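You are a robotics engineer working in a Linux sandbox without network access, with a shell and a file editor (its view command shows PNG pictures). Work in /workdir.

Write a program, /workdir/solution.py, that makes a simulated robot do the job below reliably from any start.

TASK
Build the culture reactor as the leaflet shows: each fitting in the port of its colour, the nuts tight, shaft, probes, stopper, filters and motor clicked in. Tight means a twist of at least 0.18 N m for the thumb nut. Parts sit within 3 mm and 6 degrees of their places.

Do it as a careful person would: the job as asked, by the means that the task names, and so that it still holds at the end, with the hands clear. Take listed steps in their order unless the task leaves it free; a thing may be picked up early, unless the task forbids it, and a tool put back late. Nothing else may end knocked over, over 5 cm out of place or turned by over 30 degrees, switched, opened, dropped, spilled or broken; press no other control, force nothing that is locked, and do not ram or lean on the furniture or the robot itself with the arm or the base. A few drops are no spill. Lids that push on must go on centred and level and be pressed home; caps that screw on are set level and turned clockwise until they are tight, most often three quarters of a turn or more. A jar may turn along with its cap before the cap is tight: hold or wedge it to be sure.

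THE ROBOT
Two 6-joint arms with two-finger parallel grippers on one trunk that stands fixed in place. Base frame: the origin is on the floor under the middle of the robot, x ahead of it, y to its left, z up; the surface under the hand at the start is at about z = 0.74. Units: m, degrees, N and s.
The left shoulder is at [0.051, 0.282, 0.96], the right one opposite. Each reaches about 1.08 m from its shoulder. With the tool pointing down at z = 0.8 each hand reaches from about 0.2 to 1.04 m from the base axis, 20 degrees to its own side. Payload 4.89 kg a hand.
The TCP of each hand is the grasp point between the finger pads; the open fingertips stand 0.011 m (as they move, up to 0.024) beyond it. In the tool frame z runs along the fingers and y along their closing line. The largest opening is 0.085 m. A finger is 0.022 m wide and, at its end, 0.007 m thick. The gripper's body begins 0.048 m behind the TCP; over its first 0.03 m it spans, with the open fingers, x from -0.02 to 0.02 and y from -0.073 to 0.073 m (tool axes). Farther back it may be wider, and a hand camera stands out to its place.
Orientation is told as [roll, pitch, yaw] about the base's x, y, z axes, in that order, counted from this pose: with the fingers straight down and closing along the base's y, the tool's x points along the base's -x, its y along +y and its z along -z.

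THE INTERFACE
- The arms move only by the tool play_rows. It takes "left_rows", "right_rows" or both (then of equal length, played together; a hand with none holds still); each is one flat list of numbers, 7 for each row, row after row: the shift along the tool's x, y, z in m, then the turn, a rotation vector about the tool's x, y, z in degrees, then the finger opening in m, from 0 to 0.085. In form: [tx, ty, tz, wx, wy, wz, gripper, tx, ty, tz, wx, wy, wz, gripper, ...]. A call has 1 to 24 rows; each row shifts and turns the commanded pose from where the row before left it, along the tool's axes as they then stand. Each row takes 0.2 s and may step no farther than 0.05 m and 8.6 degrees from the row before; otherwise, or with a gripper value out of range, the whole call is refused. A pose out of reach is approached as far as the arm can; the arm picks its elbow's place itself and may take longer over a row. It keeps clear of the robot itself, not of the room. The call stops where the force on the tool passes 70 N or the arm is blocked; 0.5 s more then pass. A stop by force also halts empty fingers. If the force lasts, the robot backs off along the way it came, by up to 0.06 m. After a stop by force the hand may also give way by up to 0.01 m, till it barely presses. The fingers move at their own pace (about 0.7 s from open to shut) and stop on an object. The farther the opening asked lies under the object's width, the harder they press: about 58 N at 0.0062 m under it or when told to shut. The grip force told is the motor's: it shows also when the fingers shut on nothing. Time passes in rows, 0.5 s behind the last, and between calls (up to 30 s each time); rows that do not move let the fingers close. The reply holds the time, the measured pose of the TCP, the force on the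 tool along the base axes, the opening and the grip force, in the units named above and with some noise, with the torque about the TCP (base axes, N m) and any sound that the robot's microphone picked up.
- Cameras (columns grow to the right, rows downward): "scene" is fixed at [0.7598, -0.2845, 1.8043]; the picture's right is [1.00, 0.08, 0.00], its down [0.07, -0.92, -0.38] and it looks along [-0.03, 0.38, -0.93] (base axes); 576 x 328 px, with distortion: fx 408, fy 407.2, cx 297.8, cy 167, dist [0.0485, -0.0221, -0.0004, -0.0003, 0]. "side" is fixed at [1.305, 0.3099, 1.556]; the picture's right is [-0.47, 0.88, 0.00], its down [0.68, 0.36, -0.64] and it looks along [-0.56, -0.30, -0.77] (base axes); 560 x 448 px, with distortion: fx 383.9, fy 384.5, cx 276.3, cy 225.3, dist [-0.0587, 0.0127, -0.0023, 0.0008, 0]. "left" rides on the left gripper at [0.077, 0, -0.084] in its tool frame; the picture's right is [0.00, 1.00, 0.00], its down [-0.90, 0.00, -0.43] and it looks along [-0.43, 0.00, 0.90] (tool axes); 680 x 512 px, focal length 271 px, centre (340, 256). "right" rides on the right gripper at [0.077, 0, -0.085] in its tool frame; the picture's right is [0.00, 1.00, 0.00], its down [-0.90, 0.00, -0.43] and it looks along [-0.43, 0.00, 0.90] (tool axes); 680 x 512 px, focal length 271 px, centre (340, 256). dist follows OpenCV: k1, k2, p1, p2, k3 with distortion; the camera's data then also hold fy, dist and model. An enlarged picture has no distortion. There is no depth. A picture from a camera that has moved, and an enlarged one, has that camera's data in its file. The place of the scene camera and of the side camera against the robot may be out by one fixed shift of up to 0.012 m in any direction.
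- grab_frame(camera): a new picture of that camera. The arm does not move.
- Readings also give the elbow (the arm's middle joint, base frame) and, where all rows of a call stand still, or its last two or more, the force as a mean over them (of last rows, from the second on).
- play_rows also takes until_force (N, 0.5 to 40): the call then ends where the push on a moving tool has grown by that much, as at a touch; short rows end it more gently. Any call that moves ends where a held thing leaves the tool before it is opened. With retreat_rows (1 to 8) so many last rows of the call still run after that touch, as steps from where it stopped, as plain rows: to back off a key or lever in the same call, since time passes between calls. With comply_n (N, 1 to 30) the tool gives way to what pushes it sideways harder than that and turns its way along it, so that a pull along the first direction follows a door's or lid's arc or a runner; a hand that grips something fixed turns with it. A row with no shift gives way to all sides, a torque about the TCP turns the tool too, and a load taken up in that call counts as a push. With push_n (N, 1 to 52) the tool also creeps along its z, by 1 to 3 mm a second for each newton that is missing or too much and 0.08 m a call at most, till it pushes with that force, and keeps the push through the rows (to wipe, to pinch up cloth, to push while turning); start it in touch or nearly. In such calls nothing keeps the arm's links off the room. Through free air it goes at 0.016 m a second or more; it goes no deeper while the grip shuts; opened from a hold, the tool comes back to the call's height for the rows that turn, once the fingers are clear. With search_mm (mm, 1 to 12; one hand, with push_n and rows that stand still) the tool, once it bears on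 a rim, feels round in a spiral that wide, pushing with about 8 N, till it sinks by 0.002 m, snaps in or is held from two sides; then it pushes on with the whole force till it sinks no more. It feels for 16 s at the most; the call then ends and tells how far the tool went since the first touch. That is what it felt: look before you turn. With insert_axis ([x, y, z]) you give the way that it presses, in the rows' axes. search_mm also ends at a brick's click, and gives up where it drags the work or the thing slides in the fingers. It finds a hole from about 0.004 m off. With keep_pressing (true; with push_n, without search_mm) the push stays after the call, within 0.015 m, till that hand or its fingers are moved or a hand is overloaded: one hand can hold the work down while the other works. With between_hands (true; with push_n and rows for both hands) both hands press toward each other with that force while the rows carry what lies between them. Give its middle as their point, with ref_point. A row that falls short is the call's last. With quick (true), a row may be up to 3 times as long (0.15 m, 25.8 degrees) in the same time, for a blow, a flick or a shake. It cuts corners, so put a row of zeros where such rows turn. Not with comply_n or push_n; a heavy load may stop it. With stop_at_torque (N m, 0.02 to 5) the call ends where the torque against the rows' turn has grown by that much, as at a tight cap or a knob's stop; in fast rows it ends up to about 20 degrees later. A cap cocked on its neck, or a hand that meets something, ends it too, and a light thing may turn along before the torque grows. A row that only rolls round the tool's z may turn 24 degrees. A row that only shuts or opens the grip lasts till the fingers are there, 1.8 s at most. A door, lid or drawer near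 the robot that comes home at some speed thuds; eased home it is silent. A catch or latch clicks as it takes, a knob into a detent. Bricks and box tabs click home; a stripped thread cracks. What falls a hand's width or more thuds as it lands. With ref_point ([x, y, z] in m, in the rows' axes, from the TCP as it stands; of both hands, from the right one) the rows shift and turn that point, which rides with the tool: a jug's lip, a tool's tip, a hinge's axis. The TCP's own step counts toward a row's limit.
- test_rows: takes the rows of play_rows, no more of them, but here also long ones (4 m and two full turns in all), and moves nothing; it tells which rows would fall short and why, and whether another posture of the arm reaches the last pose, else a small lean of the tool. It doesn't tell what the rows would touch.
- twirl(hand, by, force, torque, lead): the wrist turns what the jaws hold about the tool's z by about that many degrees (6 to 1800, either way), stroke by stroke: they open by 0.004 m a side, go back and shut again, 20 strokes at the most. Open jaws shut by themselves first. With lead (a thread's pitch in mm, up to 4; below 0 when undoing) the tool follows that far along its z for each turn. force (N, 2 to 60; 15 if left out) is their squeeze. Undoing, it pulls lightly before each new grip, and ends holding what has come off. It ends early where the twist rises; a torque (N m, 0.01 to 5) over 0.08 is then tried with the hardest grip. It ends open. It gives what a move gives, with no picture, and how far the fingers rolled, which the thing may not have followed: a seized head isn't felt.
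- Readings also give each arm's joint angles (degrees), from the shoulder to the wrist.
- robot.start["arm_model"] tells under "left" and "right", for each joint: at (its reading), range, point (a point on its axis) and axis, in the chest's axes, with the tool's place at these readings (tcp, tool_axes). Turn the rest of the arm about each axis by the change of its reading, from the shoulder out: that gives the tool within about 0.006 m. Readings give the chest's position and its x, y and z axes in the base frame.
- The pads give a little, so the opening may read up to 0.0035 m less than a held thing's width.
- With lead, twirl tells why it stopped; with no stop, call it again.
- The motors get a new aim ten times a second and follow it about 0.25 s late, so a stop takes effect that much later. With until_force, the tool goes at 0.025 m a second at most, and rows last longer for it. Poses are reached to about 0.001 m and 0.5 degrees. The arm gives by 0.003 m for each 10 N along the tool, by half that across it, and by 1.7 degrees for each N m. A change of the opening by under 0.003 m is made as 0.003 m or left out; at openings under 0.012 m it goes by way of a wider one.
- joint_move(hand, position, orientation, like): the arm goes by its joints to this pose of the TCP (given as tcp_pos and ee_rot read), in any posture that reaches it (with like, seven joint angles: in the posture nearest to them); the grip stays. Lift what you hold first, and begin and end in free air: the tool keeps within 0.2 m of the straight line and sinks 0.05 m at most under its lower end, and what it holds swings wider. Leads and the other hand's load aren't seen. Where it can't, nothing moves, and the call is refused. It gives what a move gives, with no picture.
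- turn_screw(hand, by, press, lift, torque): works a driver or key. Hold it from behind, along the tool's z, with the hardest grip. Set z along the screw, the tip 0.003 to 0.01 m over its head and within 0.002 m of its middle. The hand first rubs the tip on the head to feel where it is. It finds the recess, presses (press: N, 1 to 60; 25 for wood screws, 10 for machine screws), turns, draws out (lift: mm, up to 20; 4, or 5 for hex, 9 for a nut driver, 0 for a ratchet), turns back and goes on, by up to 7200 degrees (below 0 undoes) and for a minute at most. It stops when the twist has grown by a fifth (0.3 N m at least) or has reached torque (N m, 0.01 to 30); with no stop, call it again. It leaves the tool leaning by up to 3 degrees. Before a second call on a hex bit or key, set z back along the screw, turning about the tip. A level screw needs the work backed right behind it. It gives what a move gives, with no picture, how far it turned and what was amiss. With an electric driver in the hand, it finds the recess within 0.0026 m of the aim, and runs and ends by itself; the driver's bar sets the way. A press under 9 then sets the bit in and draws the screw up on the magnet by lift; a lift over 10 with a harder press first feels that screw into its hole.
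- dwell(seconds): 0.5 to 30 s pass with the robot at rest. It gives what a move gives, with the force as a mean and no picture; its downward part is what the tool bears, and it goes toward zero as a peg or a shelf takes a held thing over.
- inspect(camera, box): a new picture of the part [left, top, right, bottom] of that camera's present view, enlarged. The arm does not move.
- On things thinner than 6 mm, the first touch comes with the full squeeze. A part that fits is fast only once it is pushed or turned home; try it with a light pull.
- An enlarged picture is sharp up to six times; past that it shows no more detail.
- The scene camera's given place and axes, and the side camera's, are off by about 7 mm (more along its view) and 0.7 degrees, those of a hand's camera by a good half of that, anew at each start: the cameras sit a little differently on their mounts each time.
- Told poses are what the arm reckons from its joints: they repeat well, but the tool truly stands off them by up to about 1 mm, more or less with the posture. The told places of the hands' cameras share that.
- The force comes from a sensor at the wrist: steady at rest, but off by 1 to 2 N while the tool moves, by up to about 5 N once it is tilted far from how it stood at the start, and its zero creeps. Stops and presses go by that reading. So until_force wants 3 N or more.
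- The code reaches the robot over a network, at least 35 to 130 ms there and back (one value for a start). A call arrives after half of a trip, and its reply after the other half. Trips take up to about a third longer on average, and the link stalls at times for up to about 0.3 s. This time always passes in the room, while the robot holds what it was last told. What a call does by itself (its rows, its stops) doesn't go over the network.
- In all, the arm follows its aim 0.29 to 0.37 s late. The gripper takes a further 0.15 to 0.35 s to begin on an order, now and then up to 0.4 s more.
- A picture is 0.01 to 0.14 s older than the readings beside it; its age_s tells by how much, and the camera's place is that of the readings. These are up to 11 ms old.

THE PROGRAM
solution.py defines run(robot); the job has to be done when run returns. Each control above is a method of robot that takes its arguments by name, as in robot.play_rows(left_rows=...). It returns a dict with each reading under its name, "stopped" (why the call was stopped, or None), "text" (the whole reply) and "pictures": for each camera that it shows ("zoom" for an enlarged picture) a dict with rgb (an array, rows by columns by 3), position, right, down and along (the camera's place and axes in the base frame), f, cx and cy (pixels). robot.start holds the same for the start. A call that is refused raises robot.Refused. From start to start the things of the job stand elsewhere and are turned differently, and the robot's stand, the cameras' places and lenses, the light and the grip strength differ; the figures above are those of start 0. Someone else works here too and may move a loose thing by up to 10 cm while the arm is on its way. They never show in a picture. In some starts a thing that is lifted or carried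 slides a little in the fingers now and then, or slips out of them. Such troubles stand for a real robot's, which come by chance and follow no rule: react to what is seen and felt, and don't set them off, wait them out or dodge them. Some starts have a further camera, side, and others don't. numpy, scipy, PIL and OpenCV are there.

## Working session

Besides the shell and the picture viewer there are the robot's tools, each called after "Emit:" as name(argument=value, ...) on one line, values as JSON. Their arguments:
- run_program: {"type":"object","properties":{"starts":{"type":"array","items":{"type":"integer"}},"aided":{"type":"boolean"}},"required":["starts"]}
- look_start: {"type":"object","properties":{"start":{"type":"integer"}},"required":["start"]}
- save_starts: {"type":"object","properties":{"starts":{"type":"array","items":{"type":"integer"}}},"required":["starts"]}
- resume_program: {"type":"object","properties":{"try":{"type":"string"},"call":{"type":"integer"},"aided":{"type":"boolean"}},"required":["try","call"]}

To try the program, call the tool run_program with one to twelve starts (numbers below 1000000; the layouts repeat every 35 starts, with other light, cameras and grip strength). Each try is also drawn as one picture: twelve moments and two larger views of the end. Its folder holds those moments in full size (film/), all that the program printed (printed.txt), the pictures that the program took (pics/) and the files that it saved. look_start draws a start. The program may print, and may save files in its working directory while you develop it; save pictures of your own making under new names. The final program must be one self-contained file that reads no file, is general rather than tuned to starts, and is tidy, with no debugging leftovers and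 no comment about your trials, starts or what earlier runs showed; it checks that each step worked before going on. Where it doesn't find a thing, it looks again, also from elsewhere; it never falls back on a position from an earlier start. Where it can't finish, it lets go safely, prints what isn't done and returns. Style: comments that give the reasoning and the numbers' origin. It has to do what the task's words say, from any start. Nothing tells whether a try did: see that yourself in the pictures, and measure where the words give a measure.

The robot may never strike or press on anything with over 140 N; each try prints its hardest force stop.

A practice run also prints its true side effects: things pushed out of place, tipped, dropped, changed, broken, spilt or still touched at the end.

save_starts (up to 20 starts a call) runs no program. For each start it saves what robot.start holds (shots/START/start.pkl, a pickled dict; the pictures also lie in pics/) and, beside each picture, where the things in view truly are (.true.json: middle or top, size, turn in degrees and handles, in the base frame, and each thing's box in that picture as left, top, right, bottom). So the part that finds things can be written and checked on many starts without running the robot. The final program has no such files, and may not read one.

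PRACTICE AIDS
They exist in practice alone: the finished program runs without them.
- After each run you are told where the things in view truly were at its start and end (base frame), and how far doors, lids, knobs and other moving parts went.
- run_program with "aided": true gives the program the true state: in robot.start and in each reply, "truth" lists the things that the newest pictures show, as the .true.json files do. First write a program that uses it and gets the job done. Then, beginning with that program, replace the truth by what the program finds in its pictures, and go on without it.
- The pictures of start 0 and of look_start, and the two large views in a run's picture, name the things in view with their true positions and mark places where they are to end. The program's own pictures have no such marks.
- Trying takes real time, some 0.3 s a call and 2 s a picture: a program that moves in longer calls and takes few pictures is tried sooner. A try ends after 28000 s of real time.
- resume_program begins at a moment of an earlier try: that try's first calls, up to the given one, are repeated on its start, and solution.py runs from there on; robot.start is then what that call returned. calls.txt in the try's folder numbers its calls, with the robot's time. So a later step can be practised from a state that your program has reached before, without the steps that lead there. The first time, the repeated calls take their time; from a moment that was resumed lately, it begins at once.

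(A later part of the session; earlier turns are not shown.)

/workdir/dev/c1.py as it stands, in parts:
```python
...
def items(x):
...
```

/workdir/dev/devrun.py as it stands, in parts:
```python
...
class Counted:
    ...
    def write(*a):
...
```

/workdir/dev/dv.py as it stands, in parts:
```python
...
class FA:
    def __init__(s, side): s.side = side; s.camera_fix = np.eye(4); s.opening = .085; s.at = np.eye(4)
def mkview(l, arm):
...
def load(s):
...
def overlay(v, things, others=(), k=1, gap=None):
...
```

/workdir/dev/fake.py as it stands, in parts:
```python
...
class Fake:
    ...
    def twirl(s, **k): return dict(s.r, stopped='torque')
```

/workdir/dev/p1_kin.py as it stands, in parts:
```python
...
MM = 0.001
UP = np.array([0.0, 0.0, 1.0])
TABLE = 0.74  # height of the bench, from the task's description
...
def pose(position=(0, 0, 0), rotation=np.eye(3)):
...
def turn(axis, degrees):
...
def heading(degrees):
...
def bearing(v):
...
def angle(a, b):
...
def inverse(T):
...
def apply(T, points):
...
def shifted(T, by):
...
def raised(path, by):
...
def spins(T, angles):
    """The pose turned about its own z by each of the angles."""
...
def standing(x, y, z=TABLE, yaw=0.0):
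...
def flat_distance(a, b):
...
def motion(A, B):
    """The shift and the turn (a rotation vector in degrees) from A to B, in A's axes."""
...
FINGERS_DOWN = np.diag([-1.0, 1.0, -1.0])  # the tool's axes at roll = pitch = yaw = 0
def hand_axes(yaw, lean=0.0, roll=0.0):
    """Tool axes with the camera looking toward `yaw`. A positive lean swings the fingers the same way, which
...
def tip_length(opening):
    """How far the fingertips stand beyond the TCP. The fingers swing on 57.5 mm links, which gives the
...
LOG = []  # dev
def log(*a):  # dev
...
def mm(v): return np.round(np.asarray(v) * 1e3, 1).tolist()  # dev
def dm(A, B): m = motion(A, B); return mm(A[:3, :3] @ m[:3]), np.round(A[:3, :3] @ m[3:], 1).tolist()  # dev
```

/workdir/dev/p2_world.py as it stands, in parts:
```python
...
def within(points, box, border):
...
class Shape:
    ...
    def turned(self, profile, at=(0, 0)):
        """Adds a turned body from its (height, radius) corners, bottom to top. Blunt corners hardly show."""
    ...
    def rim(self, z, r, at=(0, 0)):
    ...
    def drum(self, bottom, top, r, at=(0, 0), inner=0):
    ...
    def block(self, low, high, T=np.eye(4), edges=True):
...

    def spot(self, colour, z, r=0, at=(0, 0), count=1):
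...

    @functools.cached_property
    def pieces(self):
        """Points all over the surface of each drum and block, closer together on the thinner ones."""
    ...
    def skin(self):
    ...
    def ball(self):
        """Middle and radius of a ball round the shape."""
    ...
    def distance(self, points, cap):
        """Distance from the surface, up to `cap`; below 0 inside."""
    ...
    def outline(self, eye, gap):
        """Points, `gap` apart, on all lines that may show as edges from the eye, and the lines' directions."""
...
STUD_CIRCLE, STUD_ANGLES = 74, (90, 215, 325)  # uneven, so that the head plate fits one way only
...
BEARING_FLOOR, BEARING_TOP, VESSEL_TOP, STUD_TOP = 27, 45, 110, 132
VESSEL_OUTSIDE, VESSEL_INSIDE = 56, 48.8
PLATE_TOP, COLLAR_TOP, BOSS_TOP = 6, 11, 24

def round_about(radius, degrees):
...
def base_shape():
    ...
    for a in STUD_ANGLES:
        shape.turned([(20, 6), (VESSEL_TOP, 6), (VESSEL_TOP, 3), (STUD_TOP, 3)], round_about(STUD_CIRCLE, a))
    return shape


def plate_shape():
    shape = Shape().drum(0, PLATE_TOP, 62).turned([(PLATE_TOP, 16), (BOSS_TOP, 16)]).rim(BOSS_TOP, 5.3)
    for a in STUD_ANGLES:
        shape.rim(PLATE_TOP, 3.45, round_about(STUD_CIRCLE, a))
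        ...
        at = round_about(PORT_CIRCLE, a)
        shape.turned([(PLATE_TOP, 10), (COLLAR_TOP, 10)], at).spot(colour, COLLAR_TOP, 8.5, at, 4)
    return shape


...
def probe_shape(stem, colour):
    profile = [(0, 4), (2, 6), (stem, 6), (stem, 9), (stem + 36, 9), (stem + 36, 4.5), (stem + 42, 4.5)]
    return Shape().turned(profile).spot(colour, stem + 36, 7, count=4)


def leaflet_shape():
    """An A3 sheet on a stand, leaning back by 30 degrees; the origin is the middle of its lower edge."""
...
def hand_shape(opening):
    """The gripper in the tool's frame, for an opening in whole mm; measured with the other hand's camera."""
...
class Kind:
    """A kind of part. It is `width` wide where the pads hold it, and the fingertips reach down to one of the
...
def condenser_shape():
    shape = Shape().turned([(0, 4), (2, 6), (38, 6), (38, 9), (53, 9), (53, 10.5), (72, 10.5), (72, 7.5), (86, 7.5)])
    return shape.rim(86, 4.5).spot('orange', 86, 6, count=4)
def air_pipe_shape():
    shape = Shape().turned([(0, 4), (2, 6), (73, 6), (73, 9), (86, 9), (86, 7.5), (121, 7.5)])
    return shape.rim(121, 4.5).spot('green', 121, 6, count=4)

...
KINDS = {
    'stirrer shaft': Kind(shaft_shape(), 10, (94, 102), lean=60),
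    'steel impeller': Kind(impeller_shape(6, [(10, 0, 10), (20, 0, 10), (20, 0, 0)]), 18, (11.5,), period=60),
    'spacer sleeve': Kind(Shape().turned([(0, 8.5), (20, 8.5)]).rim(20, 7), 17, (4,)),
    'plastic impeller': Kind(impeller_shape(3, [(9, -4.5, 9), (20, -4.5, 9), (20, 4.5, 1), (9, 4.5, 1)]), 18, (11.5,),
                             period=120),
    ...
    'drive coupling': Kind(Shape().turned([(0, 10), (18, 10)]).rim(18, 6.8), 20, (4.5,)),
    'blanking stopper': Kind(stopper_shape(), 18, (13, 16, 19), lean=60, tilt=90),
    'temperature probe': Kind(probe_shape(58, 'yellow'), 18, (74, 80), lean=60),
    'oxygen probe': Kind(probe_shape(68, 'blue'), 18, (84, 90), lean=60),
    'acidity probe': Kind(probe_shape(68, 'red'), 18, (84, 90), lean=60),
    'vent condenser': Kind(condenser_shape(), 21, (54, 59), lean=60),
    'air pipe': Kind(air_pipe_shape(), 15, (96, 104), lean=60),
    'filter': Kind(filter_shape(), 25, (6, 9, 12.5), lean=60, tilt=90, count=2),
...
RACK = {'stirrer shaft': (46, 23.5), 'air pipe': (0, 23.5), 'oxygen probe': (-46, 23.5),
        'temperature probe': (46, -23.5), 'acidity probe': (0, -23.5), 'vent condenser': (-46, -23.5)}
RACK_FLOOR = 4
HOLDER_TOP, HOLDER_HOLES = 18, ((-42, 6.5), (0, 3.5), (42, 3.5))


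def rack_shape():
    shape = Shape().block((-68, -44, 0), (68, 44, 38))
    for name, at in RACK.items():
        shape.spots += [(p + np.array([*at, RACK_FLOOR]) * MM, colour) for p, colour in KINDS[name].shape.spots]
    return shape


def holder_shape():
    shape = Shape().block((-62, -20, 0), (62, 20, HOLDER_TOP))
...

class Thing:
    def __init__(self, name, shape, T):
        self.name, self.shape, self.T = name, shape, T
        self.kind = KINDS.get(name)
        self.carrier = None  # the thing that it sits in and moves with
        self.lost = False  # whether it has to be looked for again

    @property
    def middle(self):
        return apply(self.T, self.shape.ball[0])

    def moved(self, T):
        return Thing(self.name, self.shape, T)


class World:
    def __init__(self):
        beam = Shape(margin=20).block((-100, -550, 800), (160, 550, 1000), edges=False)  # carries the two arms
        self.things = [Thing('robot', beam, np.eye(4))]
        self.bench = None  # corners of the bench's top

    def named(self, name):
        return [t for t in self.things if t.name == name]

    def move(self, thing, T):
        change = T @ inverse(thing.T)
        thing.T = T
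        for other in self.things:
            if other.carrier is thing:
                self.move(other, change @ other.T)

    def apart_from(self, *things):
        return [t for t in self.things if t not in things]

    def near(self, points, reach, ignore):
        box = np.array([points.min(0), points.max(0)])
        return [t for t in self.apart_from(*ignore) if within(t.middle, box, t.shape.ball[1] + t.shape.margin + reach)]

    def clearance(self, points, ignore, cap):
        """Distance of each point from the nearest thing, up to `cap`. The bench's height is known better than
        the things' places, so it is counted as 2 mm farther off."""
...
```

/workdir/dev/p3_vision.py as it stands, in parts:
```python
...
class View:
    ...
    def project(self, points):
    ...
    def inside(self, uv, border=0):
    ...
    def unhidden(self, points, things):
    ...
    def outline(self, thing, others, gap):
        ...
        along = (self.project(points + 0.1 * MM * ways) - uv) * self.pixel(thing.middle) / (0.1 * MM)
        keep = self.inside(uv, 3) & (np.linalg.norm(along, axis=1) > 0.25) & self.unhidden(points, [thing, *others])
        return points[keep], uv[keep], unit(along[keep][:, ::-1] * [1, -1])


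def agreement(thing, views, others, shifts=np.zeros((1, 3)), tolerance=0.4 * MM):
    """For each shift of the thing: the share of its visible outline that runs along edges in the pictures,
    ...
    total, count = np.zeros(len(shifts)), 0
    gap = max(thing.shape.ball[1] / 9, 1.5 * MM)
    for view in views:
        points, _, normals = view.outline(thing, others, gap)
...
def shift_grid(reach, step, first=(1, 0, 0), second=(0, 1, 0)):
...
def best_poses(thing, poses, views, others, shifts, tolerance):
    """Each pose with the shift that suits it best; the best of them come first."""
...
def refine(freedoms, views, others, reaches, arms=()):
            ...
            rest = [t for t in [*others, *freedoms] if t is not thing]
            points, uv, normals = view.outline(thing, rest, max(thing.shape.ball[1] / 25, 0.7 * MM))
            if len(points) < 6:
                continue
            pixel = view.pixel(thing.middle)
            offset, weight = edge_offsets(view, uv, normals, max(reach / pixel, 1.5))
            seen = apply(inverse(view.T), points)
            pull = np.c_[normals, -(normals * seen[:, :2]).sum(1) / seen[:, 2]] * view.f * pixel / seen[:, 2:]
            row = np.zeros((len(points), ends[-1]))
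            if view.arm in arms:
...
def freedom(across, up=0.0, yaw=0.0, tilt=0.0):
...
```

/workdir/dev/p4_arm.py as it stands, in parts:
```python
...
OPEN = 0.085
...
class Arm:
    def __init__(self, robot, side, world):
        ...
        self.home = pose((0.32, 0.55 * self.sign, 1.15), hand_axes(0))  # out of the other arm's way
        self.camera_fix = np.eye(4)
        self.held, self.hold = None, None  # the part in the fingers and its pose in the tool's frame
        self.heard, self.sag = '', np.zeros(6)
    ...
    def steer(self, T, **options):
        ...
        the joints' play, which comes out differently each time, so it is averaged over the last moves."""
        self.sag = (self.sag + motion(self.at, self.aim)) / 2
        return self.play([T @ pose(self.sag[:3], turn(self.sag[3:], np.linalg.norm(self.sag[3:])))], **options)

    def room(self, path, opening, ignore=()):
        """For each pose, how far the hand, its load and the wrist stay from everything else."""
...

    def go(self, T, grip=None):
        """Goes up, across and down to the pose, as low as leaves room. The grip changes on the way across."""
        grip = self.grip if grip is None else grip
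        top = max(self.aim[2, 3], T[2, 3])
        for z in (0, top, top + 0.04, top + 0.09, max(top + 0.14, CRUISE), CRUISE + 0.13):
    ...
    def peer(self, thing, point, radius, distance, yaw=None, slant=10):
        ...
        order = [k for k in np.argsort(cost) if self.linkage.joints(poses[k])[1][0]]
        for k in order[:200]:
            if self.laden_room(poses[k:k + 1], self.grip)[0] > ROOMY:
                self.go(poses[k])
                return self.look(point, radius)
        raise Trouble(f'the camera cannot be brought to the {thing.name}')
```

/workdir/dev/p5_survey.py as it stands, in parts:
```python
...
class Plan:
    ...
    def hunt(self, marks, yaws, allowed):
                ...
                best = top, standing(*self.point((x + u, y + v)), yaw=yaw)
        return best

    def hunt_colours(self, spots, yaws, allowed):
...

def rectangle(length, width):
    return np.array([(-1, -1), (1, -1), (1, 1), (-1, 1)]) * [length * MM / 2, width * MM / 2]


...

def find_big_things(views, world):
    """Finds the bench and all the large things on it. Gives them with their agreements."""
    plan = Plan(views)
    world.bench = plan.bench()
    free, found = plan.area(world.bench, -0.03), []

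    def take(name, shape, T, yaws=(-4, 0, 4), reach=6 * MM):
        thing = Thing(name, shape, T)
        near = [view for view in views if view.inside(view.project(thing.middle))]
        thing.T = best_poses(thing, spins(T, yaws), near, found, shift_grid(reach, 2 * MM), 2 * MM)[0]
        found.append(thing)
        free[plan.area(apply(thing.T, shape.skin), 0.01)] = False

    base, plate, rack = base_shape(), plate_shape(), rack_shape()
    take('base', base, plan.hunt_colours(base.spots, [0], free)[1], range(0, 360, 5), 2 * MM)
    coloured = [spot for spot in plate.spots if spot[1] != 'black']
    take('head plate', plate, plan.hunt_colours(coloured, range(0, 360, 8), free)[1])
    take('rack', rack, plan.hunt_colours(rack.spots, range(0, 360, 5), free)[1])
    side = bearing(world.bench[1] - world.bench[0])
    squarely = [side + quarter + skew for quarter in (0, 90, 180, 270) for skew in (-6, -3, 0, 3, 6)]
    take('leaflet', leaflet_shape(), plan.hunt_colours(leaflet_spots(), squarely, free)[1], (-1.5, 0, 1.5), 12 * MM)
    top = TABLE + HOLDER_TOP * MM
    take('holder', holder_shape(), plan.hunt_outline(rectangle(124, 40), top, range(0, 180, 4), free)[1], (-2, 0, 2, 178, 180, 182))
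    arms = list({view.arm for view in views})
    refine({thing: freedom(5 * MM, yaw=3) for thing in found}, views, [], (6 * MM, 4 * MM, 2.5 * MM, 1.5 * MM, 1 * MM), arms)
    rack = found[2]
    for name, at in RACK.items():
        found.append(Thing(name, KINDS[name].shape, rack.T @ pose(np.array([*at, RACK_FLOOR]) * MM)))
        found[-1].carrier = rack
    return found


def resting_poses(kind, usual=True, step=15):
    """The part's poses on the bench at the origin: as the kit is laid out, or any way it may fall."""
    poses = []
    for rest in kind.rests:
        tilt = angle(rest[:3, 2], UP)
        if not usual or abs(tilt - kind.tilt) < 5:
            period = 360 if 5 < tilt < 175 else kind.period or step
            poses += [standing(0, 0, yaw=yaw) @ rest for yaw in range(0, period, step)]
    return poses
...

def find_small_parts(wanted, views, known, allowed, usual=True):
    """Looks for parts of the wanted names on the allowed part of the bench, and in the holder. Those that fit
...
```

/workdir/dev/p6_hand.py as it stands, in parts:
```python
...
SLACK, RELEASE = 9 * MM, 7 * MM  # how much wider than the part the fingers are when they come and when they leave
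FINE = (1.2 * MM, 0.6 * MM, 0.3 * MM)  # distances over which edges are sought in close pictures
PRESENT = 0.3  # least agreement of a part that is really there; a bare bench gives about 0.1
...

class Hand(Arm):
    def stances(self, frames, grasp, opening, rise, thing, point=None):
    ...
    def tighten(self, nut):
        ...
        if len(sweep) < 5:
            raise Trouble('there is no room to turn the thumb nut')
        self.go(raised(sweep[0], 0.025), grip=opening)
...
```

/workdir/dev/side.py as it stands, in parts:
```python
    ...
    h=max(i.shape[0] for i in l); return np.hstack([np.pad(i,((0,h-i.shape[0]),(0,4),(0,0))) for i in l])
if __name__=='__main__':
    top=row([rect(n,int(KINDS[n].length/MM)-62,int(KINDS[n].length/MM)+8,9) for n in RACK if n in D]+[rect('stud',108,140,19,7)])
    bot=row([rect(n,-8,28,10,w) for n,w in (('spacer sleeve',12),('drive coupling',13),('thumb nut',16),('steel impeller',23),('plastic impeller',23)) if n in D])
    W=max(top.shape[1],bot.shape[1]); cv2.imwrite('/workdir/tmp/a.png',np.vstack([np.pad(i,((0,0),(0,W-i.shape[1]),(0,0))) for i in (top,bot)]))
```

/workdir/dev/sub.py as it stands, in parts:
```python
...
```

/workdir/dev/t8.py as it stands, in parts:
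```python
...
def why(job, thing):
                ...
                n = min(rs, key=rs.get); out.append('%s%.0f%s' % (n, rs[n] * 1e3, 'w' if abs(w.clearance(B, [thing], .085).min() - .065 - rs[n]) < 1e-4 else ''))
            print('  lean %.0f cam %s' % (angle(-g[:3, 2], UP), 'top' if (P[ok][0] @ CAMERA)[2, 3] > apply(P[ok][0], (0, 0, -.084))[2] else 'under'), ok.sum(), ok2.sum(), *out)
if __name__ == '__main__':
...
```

View /workdir/tmp/a.png

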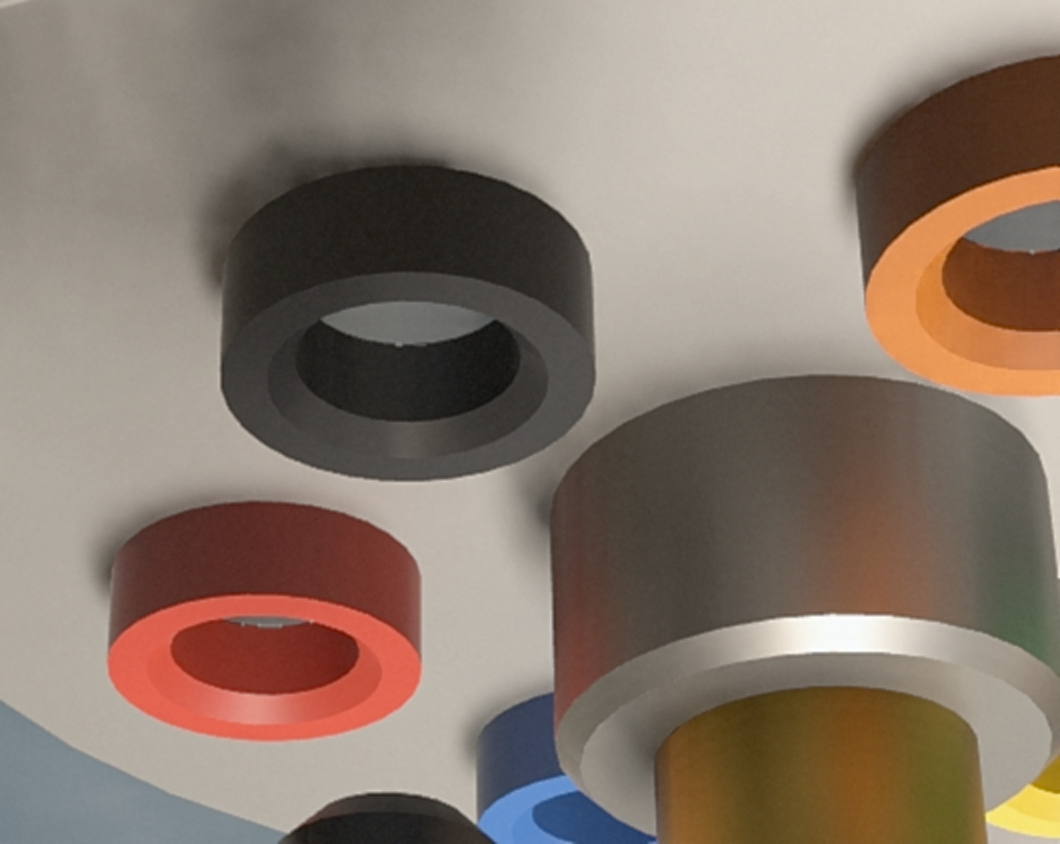

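```bash
cd /workdir/dev; python - <<'E'
from sub import sub
W='p2_world.py'
sub(W,"PLATE_TOP, COLLAR_TOP, BOSS_TOP = 6, 11, 24","PLATE_TOP, COLLAR_TOP, BOSS_TOP = 6, 13, 24")
sub(W,"""shape.turned([(20, 6), (VESSEL_TOP, 6), (VESSEL_TOP, 3), (STUD_TOP, 3)], round_about(STUD_CIRCLE, a))""",
"""stud = [(20, 6), (VESSEL_TOP, 6), (VESSEL_TOP, 3), (STUD_TOP - 1, 3), (STUD_TOP, 2)]
        shape.turned(stud, round_about(STUD_CIRCLE, a))""")
sub(W,"""    shape = Shape().drum(0, PLATE_TOP, 62).turned([(PLATE_TOP, 16), (BOSS_TOP, 16)]).rim(BOSS_TOP, 5.3)
""","""    shape = Shape().drum(0, PLATE_TOP, 62).turned([(PLATE_TOP, 16), (BOSS_TOP - 1.5, 16), (BOSS_TOP, 14.5)])
    shape.rim(BOSS_TOP - 1.5, 16).rim(BOSS_TOP, 5.3)
""")
sub(W,"shape.turned([(PLATE_TOP, 10), (COLLAR_TOP, 10)], at).spot(colour, COLLAR_TOP, 8.5, at, 4)",
"shape.turned([(PLATE_TOP, 10), (COLLAR_TOP, 10)], at).rim(COLLAR_TOP, 7.5, at)\n        shape.spot(colour, COLLAR_TOP, 8.5, at, 4)")
sub(W,"""    profile = [(0, 4), (2, 6), (stem, 6), (stem, 9), (stem + 36, 9), (stem + 36, 4.5), (stem + 42, 4.5)]
    return Shape().turned(profile).spot(colour, stem + 36, 7, count=4)
""","""    head = [(0, 6), (0, 9), (32, 9), (34, 7), (34, 4.5), (40, 4.5)]
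    shape = Shape().turned([(0, 4), (2, 6), *[(stem + z, r) for z, r in head]])
    return shape.rim(stem + 1.8, 9).rim(stem + 6, 9).rim(stem + 32, 9).spot(colour, stem + 34, 7, count=4)
""")
sub(W,"(38, 6), (38, 9), (53, 9), (53, 10.5), (72, 10.5), (72, 7.5), (86, 7.5)])","(40, 6), (40, 9), (56, 9), (56, 11), (73, 11), (73, 7.5), (86, 7.5)])")
sub(W,"(73, 6), (73, 9), (86, 9), (86, 7.5), (121, 7.5)])\n    return shape.rim(121, 4.5)","(75, 6), (75, 9), (91, 9), (91, 7.5), (121, 7.5)])\n    return shape.rim(108, 7.5).rim(121, 4.5)")
sub(W,"probe_shape(58, 'yellow')","probe_shape(60, 'yellow')"); sub(W,"probe_shape(68, 'blue')","probe_shape(70, 'blue')"); sub(W,"probe_shape(68, 'red')","probe_shape(70, 'red')")
sub(W,"Kind(condenser_shape(), 21, (54, 59)","Kind(condenser_shape(), 22, (55, 61)")
sub(W,"""def rack_shape():
    shape = Shape().block((-68, -44, 0), (68, 44, 38))
    for name, at in RACK.items():
        shape.spots += [(p + np.array([*at, RACK_FLOOR]) * MM, colour) for p, colour in KINDS[name].shape.spots]
    return shape


""","")
sub(W,"RACK_FLOOR = 4\n","RACK_FLOOR, RACK_TOP = 4, 38\n")
sub(W,"""    @functools.cached_property
    def pieces(self):""",'''    def add(self, other, T):
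        """Adds another shape that stands upright in the pose T."""
        def moved(x, y, z):
            return apply(T, (x, y, z))
        self.drums += [np.r_[moved(*d[:3]), d[3] + T[2, 3], d[4:]] for d in other.drums]
        self.rims += [np.r_[moved(*rim[:3]), rim[3]] for rim in other.rims]
        self.flanks += [np.r_[moved(*f[:3]), f[3], f[4] + T[2, 3], f[5]] for f in other.flanks]
        self.blocks += [(T @ B, half) for B, half in other.blocks]
        self.creases += [apply(T, ends) for ends in other.creases]
        self.spots += [(apply(T, point), colour) for point, colour in other.spots]

    @functools.cached_property
    def pieces(self):''')
s=open(W).read(); i=s.index("class Thing:"); j=s.index("    def apart_from(self")
s=s[:i]+'''class Thing:
    def __init__(self, name, shape, T=np.eye(4), carrier=None, lost=False):
        self.name, self.shape, self.T, self.kind = name, shape, T, KINDS.get(name)
        self.carrier = carrier  # the thing that it sits in and moves with
        self.lost = lost  # whether it has to be looked for

    @property
    def middle(self):
        return apply(self.T, self.shape.ball[0])

    def moved(self, T):
        return Thing(self.name, self.shape, T)


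def rack_place(name):
    return pose(np.array([*RACK[name], RACK_FLOOR]) * MM)


class World:
    """All things begin as lost, on the floor under the robot where they are in nothing's way."""

    def __init__(self):
        beam = Shape(margin=20).block((-100, -550, 800), (160, 550, 1000), edges=False)  # carries the two arms
        rack = Thing('rack', Shape().block((-68, -44, 0), (68, 44, RACK_TOP)), lost=True)
        furniture = {'base': base_shape(), 'leaflet': leaflet_shape(), 'holder': holder_shape()}
        self.things = [Thing('robot', beam), rack, *[Thing(name, shape, lost=True) for name, shape in furniture.items()]]
        for name, kind in KINDS.items():
            self.things += [Thing(name, kind.shape, rack_place(name), rack) if name in RACK else
                            Thing(name, kind.shape, lost=True) for _ in range(kind.count)]
        self.bench = None  # corners of the bench's top

    def named(self, name):
        return [t for t in self.things if t.name == name]

    def one(self, name):
        return self.named(name)[0]

    def laden(self, thing):
        """The thing and all that it carries."""
        return [thing, *[t for other in self.things if other.carrier is thing for t in self.laden(other)]]

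    def whole(self, thing):
        """A copy of the thing in one piece with all that it carries, and the things that are not part of it."""
        shape, parts = Shape(), self.laden(thing)
        for part in parts:
            shape.add(part.shape, inverse(thing.T) @ part.T)
        return Thing(thing.name, shape, thing.T), self.apart_from(*parts)

    def move(self, thing, T):
        change = T @ inverse(thing.T)
        for part in self.laden(thing):
            part.T = change @ part.T

'''+s[j:]
open(W,'w').write(s)

V='p3_vision.py'
sub(V,"""        keep = self.inside(uv, 3) & (np.linalg.norm(along, axis=1) > 0.25) & self.unhidden(points, [thing, *others])
""","""        keep = self.inside(uv, 3) & (np.linalg.norm(along, axis=1) > 0.25)
        if keep.any():
            keep[keep] = self.unhidden(points[keep], [thing, *others])
""")
sub(V,"""    gap = max(thing.shape.ball[1] / 9, 1.5 * MM)
""","""    gap = max(min(thing.shape.ball[1] / 9, 4 * tolerance), 1.5 * MM)
""")
sub(V,"""            points, uv, normals = view.outline(thing, rest, max(thing.shape.ball[1] / 25, 0.7 * MM))
            if len(points) < 6:
                continue
            pixel = view.pixel(thing.middle)
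""","""            pixel = view.pixel(thing.middle)
            points, uv, normals = view.outline(thing, rest, max(min(thing.shape.ball[1] / 25, 7 * pixel), 0.7 * MM))
            if len(points) < 6:
                continue
""")

A='p4_arm.py'
sub(A,"""        self.sag = (self.sag + motion(self.at, self.aim)) / 2
        return self.play([T @ pose(self.sag[:3], turn(self.sag[3:], np.linalg.norm(self.sag[3:])))], **options)
""","""        self.sag = (self.sag + motion(self.at, self.aim)) / 2
        log('    off', *dm(self.aim, self.at))  # dev
        return self.play([T @ pose(self.sag[:3], turn(self.sag[3:], np.linalg.norm(self.sag[3:])))], still=1, **options)
""")
sub(A,"""        for k in order[:200]:
            if self.laden_room(poses[k:k + 1], self.grip)[0] > ROOMY:
                self.go(poses[k])
""","""        grip = self.grip if self.held else OPEN  # open fingers hide the least
        for k in order[:200]:
            if self.laden_room(poses[k:k + 1], grip)[0] > ROOMY:
                self.go(poses[k], grip)
""")

S='p5_survey.py'
s=open(S).read(); i=s.index("def find_big_things"); j=s.index("def resting_poses")
s=s[:i]+'''def find_big_things(views, world):
    """Looks for the large things that are lost, with all that they carry."""
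    plan = Plan(views)
    if world.bench is None:
        world.bench = plan.bench()
    side = bearing(world.bench[1] - world.bench[0])
    squarely = [side + quarter + skew for quarter in (0, 90, 180, 270) for skew in (-6, -3, 0, 3, 6)]
    free, found = plan.area(world.bench, -0.03), {}
    # Each is hunted by what stands out most, then turned and shifted till its outline fits.
    for name in sorted(BIG, key=lambda name: world.one(name).lost):
        thing = world.one(name)
        if thing.carrier:
            continue
        whole, others = world.whole(thing)
        if thing.lost:
            spots = [spot for spot in whole.shape.spots if spot[1] != 'black']
            if name == 'leaflet':
                T, yaws, reach = plan.hunt_colours(leaflet_spots(), squarely, free), (-1.5, 0, 1.5), 12 * MM
            elif len(spots) < 12:
                low, high = thing.shape.box
                T = plan.hunt_outline(rectangle(*(high - low)[:2]), TABLE + high[2], range(0, 180, 4), free)
                yaws, reach = (-2, 0, 2, 178, 180, 182), 6 * MM
            elif name == 'base':
                T, yaws, reach = plan.hunt_colours(spots, range(0, 360, 30), free), range(0, 360, 5), 2 * MM
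            else:
                T, yaws, reach = plan.hunt_colours(spots, range(0, 360, 6), free), (-4, 0, 4), 6 * MM
            near = [view for view in views if view.inside(view.project(apply(T, whole.shape.ball[0])))]
            others = [t for t in others if not t.lost]
            whole.T = best_poses(whole, spins(T, yaws), near, others, shift_grid(reach, 2 * MM), 2 * MM)[0]
            world.move(thing, whole.T)
            found[thing], thing.lost = whole, False
        free[plan.area(apply(whole.T, whole.shape.skin), 0.01)] = False
    arms = list({view.arm for view in views if not view.arm.calibrated})
    reaches = (6 * MM, 4 * MM, 2.5 * MM, 1.5 * MM, 1 * MM)
    refine({whole: freedom(5 * MM, yaw=3) for whole in found.values()}, views, [], reaches, arms)
    for thing, whole in found.items():
        world.move(thing, whole.T)


'''+s[j:]
i=s.index("def find_small_parts")
s=s[:i]+'''def find_small_parts(views, world, usual):
    """Looks for the small parts that are lost: on the bench, in the holder and where they last were. Those that
    fit best are taken first, so that the hub of an impeller is not taken for the sleeve."""
    wanted = [t for t in world.things if t.lost]
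    known, plan, trials = [t for t in world.things[1:] if not t.lost], Plan(views), []

    def attempt(name, poses, point, reach, carrier=None):
        thing, gain = fit_part(name, poses, nearest_views(views, point, known, 3), known, reach)
        trials.append((gain, thing, carrier))
    for point in plan.clutter(known, plan.area(world.bench, -0.012))[:30]:
        for name in {t.name for t in wanted}:
            poses = [shifted(T, (*point, 0)) for T in resting_poses(KINDS[name], usual)]
            attempt(name, poses, np.array([*point, TABLE + 0.012]), max(16 * MM, KINDS[name].length / 2))
    for thing in wanted:
        if thing.carrier:
            attempt(thing.name, [thing.T], apply(thing.T, (0, 0, thing.kind.length + 2 * MM)), 3 * MM, thing.carrier)
    if any(t.name == 'filter' for t in wanted):
        for x, _ in HOLDER_HOLES:
            T = world.one('holder').T @ pose(np.array([x, 0, HOLDER_TOP - 10]) * MM)  # on its cone, 10 mm from its end
            attempt('filter', [T], T[:3, 3] + 0.03 * UP, 3 * MM, world.one('holder'))
    found = []
    for gain, seen, carrier in sorted(trials, key=lambda trial: -trial[0]):
        thing = next((t for t in wanted if t.lost and t.name == seen.name), None)
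        apart = all(other.shape.distance(apply(inverse(other.T), seen.middle[None]), 0.01)[0] > 8 * MM for other in found)
        if gain > 0.03 and thing and apart:
            thing.T, thing.carrier, thing.lost = seen.T, carrier, False
            found.append(thing)
            log('  found', thing.name, mm(thing.middle), 'tilt %.0f gain %.3f' % (angle(thing.T[:3, 2], UP), gain))  # dev
'''
s=s.replace('''def rectangle(length, width):
    return np.array([(-1, -1), (1, -1), (1, 1), (-1, 1)]) * [length * MM / 2, width * MM / 2]
''','''BIG = ('base', 'head plate', 'rack', 'leaflet', 'holder')


def rectangle(length, width):
    return np.array([(-1, -1), (1, -1), (1, 1), (-1, 1)]) * [length / 2, width / 2]
''').replace("        return best\n","        return best[1]\n")
open(S,'w').write(s)
sub(A,"        self.camera_fix = np.eye(4)\n","        self.camera_fix, self.calibrated = np.eye(4), False  # how the camera sits off its told place\n")
E
cat t4.py; ls ../data | head -30
```

```text
from dv import *
cv2.setNumThreads(1)
ims = []
for s in map(int, sys.argv[1:]):
    V, arms = load(s); w = World(); found = find_big_things(V, w); t0 = time.process_time()
    want = [n for n, k in KINDS.items() for _ in range(k.count) if n not in RACK and n != 'head plate']
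    F = find_small_parts(want, V, found, w.bench); T = truth(s); out = []
    for t in F:
        c = [flat_distance(x['centre'], t.middle) for x in T if x['name'] == t.name]
        out.append('%s:%d(%s)' % (t.name[:4], t.gain * 100, '%.0f' % (min(c) * 1e3) if c else 'z%.0f' % (t.middle[2] * 1e3 - 740)))
    print(s, 'cpu %.1f' % (time.process_time() - t0), len(F), ' '.join(out))
    p = Plan(V); im = p.mean([v.rgb[:, :, ::-1].astype(np.float32) for v in V], TABLE + .012).astype(np.uint8).copy()
    cv2.polylines(im, [p.cell(w.bench).astype(np.int32)], True, (0, 255, 0))
    for q in p.clutter(found, p.area(w.bench, -.012)): cv2.circle(im, tuple(p.cell(q).astype(int).tolist()), 3, (0, 0, 255))
    im = np.ascontiguousarray(im[::-1])
    for t in F: u = p.cell(t.middle); cv2.putText(im, t.name[:3], (int(u[0]) + 5, im.shape[0] - int(u[1])), 0, .35, (0, 255, 255))
    ims.append(im[40:-40])
mont(ims, 3, 620)
ov_16.pkl
ov_22.pkl
ov_9.pkl
sv_1.pkl
sv_13.pkl
sv_22.pkl
sv_26.pkl
sv_4.pkl
sv_9.pkl
w_1.pkl
w_13.pkl
w_22.pkl
w_26.pkl
w_4.pkl
w_9.pkl
```

```bash
cd /workdir/dev; cp p6_hand.py old_p6.txt; cp p7_job.py old_p7.txt; python - <<'E'
from sub import sub
sub('p5_survey.py',"""            elif name == 'base':
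                T, yaws, reach = plan.hunt_colours(spots, range(0, 360, 30), free), range(0, 360, 5), 2 * MM
            else:
                T, yaws, reach = plan.hunt_colours(spots, range(0, 360, 6), free), (-4, 0, 4), 6 * MM
""","""            else:
                T = plan.hunt_colours(spots, range(0, 360, 6), free)
                yaws, reach = (range(0, 360, 5), 2 * MM) if name == 'base' else ((-4, 0, 4), 6 * MM)
""")
sub('p5_survey.py',"""        if thing.carrier:
            attempt(thing.name, [thing.T], apply(thing.T, (0, 0, thing.kind.length + 2 * MM)), 3 * MM, thing.carrier)
""","""        attempt(thing.name, [thing.T], thing.middle + thing.shape.ball[1] * UP, 3 * MM, thing.carrier)
""")
A='p4_arm.py'
sub(A,"""        grip = self.grip if self.held else OPEN  # open fingers hide the least
        for k in order[:200]:
            if self.laden_room(poses[k:k + 1], grip)[0] > ROOMY:
                self.go(poses[k], grip)
""","""        for k in order[:200]:
            if self.laden_room(poses[k:k + 1], OPEN)[0] > ROOMY and self.open_above(poses[k], OPEN):
                self.go(poses[k], grip=OPEN)  # open fingers hide the least
""")
sub(A,"""The grip changes on the way across.\"\"\"
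        grip = self.grip if grip is None else grip
""","""Empty fingers change their opening
        on the way across.\"\"\"
        grip = self.grip if grip is None or self.held else grip
""")
sub(A,"""    def go(self, T, grip=None):""",'''    def open_above(self, T, opening, ignore=(), least=TIGHT):
        """Whether the hand can come down to the pose from above."""
        path = self.climb(T, CRUISE)
        return all(self.room(part, opening, ignore).min() > least for part in (path[1:10:2], path[10::3]) if len(part))

    def go(self, T, grip=None):''')

H='p6_hand.py'
s=open(H).read(); i=s.index("class Hand(Arm):")
s=s[:i]+'''def way_out(thing):
    """How far a part must be lifted straight up: 40 mm off the bench, and 125 out of a hole and past its neighbours."""
    return 0.125 if thing.name in RACK and upright(thing) or thing.T[2, 3] > TABLE + 0.03 else 0.04


class Hand(Arm):
    # ---- choosing grasps

    def stances(self, frames, grasp, opening, rise, thing, point=None, least=TIGHT):
        """Those of the part's frames in which the hand can take up the grasp and rise from it, best first:
        with more room, a free sight of the point, and less turning of the wrist."""
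        poses = frames @ grasp
        joints, able = self.linkage.joints(poses)
        able &= self.linkage.joints(raised(poses, rise))[1] & (poses[:, 2, 2] < -0.45)
        if not able.any():
            return
        frames, poses, joints = frames[able], poses[able], joints[able]
        room = self.room(poses, opening, [thing])
        merit = np.minimum(room, 8 * MM) - 0.5 * MM * np.abs(joints[:, 5] - self.linkage.joints(self.aim)[0][0, 5])
        merit -= 1 * MM * (np.abs(joints[:, 5]) > 2.7) + 1 * MM * (joints[:, 2] < 0.35)  # near the joints' ends
        if point is not None:
            merit += 3 * MM * self.sees(raised(poses, rise), point, [thing])
        for k in np.argsort(-merit):
            if room[k] > least and self.open_above(poses[k], opening, [thing], least):
                yield frames[k]

    def stance(self, *conditions, **more):
        return next(self.stances(*conditions, **more), None)

    def takes(self, thing, steepest=LEANS[-1]):
        """The grasps in which the hand can take the part from where it is."""
        frames = spins(thing.T, ALL_ROUND if upright(thing) else (0, -8, 8, -15, 15, -22, 22, -30, 30))
        for grasp in grasps(thing, steepest):
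            starts = self.stances(frames, grasp, thing.kind.width + SLACK, way_out(thing), thing, thing.middle)
            for frame in itertools.islice(starts, None if thing.kind.keyed else 1):
                yield inverse(thing.T) @ frame @ grasp

    def puts(self, thing, grasp, seat, least=TIGHT):
        """The part's frame at the seat in which the hand can best let go of it, or None."""
        frames = spins(raised(seat.T, seat.short), [0] if thing.kind.keyed else ALL_ROUND)
        rise = seat.depth - seat.short + HOVER
        return self.stance(frames, grasp, thing.kind.width + RELEASE, rise, thing, seat.mouth, least)

    def plan(self, thing, seat, steepest):
        """A grasp that serves both where the part is and at the seat, or None."""
        return next((grasp for grasp in self.takes(thing, steepest) if self.puts(thing, grasp, seat) is not None), None)

    # ---- taking a part

    def miss(self, thing, why):
        """Gives up on the part's place, and on that of the rack or holder that it stood in."""
        thing.lost = True
        if thing.carrier:
            thing.carrier.lost = True
        raise Trouble(why)

    def fit(self, thing, views, yaws, reach):
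        """Fits a part that rests somewhere to close pictures. It may lean a little where it stands in a hole."""
        others = self.world.apart_from(thing)
        poses = [pose(thing.middle, turn(UP, yaw)) @ pose(-thing.middle) @ thing.T for yaw in yaws]
        seen = fit_part(thing.name, poses, views, others, reach)[0]
        refine({seen: freedom(2 * MM, 0.2 * MM, 3, 0.7 if thing.carrier else 0)}, views, others, FINE)
        score = agreement(seen, views[-1:], others)[0][0]
        log('fit', thing.name, mm(seen.middle), 'by', mm(seen.middle - thing.middle), 'tilt %.1f' % angle(seen.T[:3, 2], UP), 'agree %.2f' % score, (seen, views[-1]))  # dev
        if score < PRESENT:
            self.miss(thing, f'the {thing.name} is not where it was')
        thing.T = seen.T

    def examine(self, thing):
        """Measures the part from above, and gives the picture. End-on, a rod looks much like the hole that it
        stands in, so it is seen from a slant."""
        radius = thing.shape.ball[1]
        view = self.peer(thing, thing.middle, radius + 14 * MM, radius + 0.16, slant=30 if thing.carrier else 10)
        yaws = (-4, 0, 4) if thing.kind.keyed else range(0, thing.kind.period or 1 if upright(thing) else 360, 15)
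        self.fit(thing, [view], yaws, (6 if thing.carrier else 12) * MM)
        return view

    def pick(self, thing, grasp, view):
        kind = thing.kind
        self.go(raised(thing.T @ grasp, 0.04), grip=kind.width + SLACK)
        self.fit(thing, [view, self.look(thing.middle, thing.shape.ball[1] + 6 * MM)], [0], 3 * MM)
        if any(self.steer(raised(thing.T @ grasp, height), until_force=7) for height in (12 * MM, 0)):
            self.rise(0.04)
            self.miss(thing, f'the fingers met something on their way to the {thing.name}')
        self.move(grip=0, still=2)
        log('grip', mm(self.opening), dm(thing.T @ grasp, self.at), self.force)  # dev
        if abs(self.opening - kind.width + 1 * MM) > 2 * MM:  # the pads give by about a millimetre
            self.move(grip=kind.width + SLACK, still=1)
            self.rise(0.04)
            self.miss(thing, f'the fingers did not close on the {thing.name} as they should')
        # The pads centre the part between them and lay its axis along their faces.
        hold = inverse(self.at) @ thing.T
        square = Rotation.align_vectors([hold[:3, 2] * (1, 0, 1)], [hold[:3, 2]])[0].as_matrix()
        touched = (0, 0, kind.lows[0] + 8 * MM)
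        rotation = square @ hold[:3, :3]
        self.hold = pose(apply(hold, touched) * (1, 0, 1) - rotation @ touched, rotation)
        self.held, thing.carrier = thing, None
        self.rise(way_out(thing))

    # ---- putting it in

    def study_hold(self):
        """Measures how the part sits in the fingers. One picture leaves its distance from the camera open, so
        the part is taken to be near where it was gripped, unless it has plainly slid or swung: tells which."""
        thing, others = self.held, self.world.apart_from(self.held)
        view = self.look(thing.middle, thing.shape.ball[1] + 8 * MM)
        tcp, (x, y, z) = self.at[:3, 3], self.at[:3, :3].T

        def fitted(T, slide, swing):
            trial = thing.moved(T)
            turns = np.radians([0.7 * x, swing * y, 1.5 * z])
            columns = [[*shift, 0, 0, 0] for shift in (0.5 * MM * x, 0.3 * MM * y, 0.3 * MM * z, slide * UP)]
            columns += [[*np.cross(w, trial.middle - tcp), *w] for w in turns]
            refine({trial: np.array(columns).T}, [view], others, FINE)
            return agreement(trial, [view], others)[0][0], trial.T
        score, T = fitted(thing.T, 0.3 * MM, 1.5)
        swung = [pose(tcp, turn(y, a)) @ pose(-tcp) @ thing.T for a in range(-24, 25, 4)]
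        slid = best_poses(thing, swung, [view], others, np.arange(-16, 4, 0.5)[:, None] * MM * UP, 0.6 * MM)[0]
        other_score, other = fitted(slid, 2 * MM, 3)
        log('hold', '%.2f' % score, dm(thing.T, T), 'slid %.2f' % other_score, dm(thing.T, other), (thing.moved(T), view))  # dev
        changed = other_score > score + 0.12
        self.hold = inverse(self.at) @ (other if changed else T)
        thing.T = self.at @ self.hold
        return changed

    def sight(self, seat):
        """Corrects the host's place by what shows round the mouth of the seat, from the posture in which the
        part goes in; the arm's own errors are then the same in the picture and in the move."""
        host, others = self.world.whole(seat.host)
        view = self.look(seat.mouth, max(0.028, 1.3 * self.held.shape.box[1, 0]))
        refine({host: freedom(1.5 * MM, yaw=0.3)}, [view], others, (2 * MM, *FINE))
        score, length = agreement(host, [view], others)
        log('sight', host.name, dm(seat.host.T, host.T), 'agree %.2f of %.0f' % (score[0], length / MM), (host, view))  # dev
        if score[0] > PRESENT:
            self.world.move(seat.host, host.T)
        elif length > 0.03:  # with less than that in view, the picture tells nothing either way
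            self.world.one('rack' if seat.host.name == 'rack' else 'base').lost = True
            raise Trouble(f'the {host.name} is not where it was')

    def place(self, seat):
        """Takes the held part to the seat and slides it in as far as a light push goes. Gives its turn there."""
        thing = self.held

        def above(height):
            return raised(seat.T @ spin @ inverse(self.hold), height)

        def gap():
            return thing.T[2, 3] - seat.T[2, 3] - seat.short
        for _ in range(2):
            frame = self.puts(thing, inverse(self.hold), seat, least=0.5 * MM)
            if frame is None:
                raise Trouble(f'the {thing.name} cannot be put in as it is held')
            spin = inverse(raised(seat.T, seat.short)) @ frame
            self.go(above(seat.depth + HOVER))
            if not self.study_hold():
                break
        if seat.host:
            self.sight(seat)
        self.heard = ''
        for height in (seat.depth + 12 * MM, seat.depth + 3 * MM, seat.short - 2.5 * MM):
            stopped = self.steer(above(height), until_force=6)
            log('  down', mm(height), dm(above(0), self.at), self.force, stopped and 'STOP', self.heard)  # dev
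            if stopped:
                break
        if seat.host and gap() > 4 * MM:
            self.push(8, search_mm=3.5)
            log('  SEARCH', dm(above(0), self.at), self.force, self.heard)  # dev
        if gap() > 4 * MM:
            self.rise(seat.depth - seat.short + HOVER - gap())
            raise Trouble(f'the {thing.name} did not go in')
        return spin

    def push(self, newtons, **options):
        down = [float(value) for value in -self.aim[2, :3]]
        self.play(still=8, push_n=newtons, insert_axis=down, **options)

    def release(self, seat, spin):
        thing, self.held = self.held, None
        self.move(grip=thing.kind.width + RELEASE, still=1)
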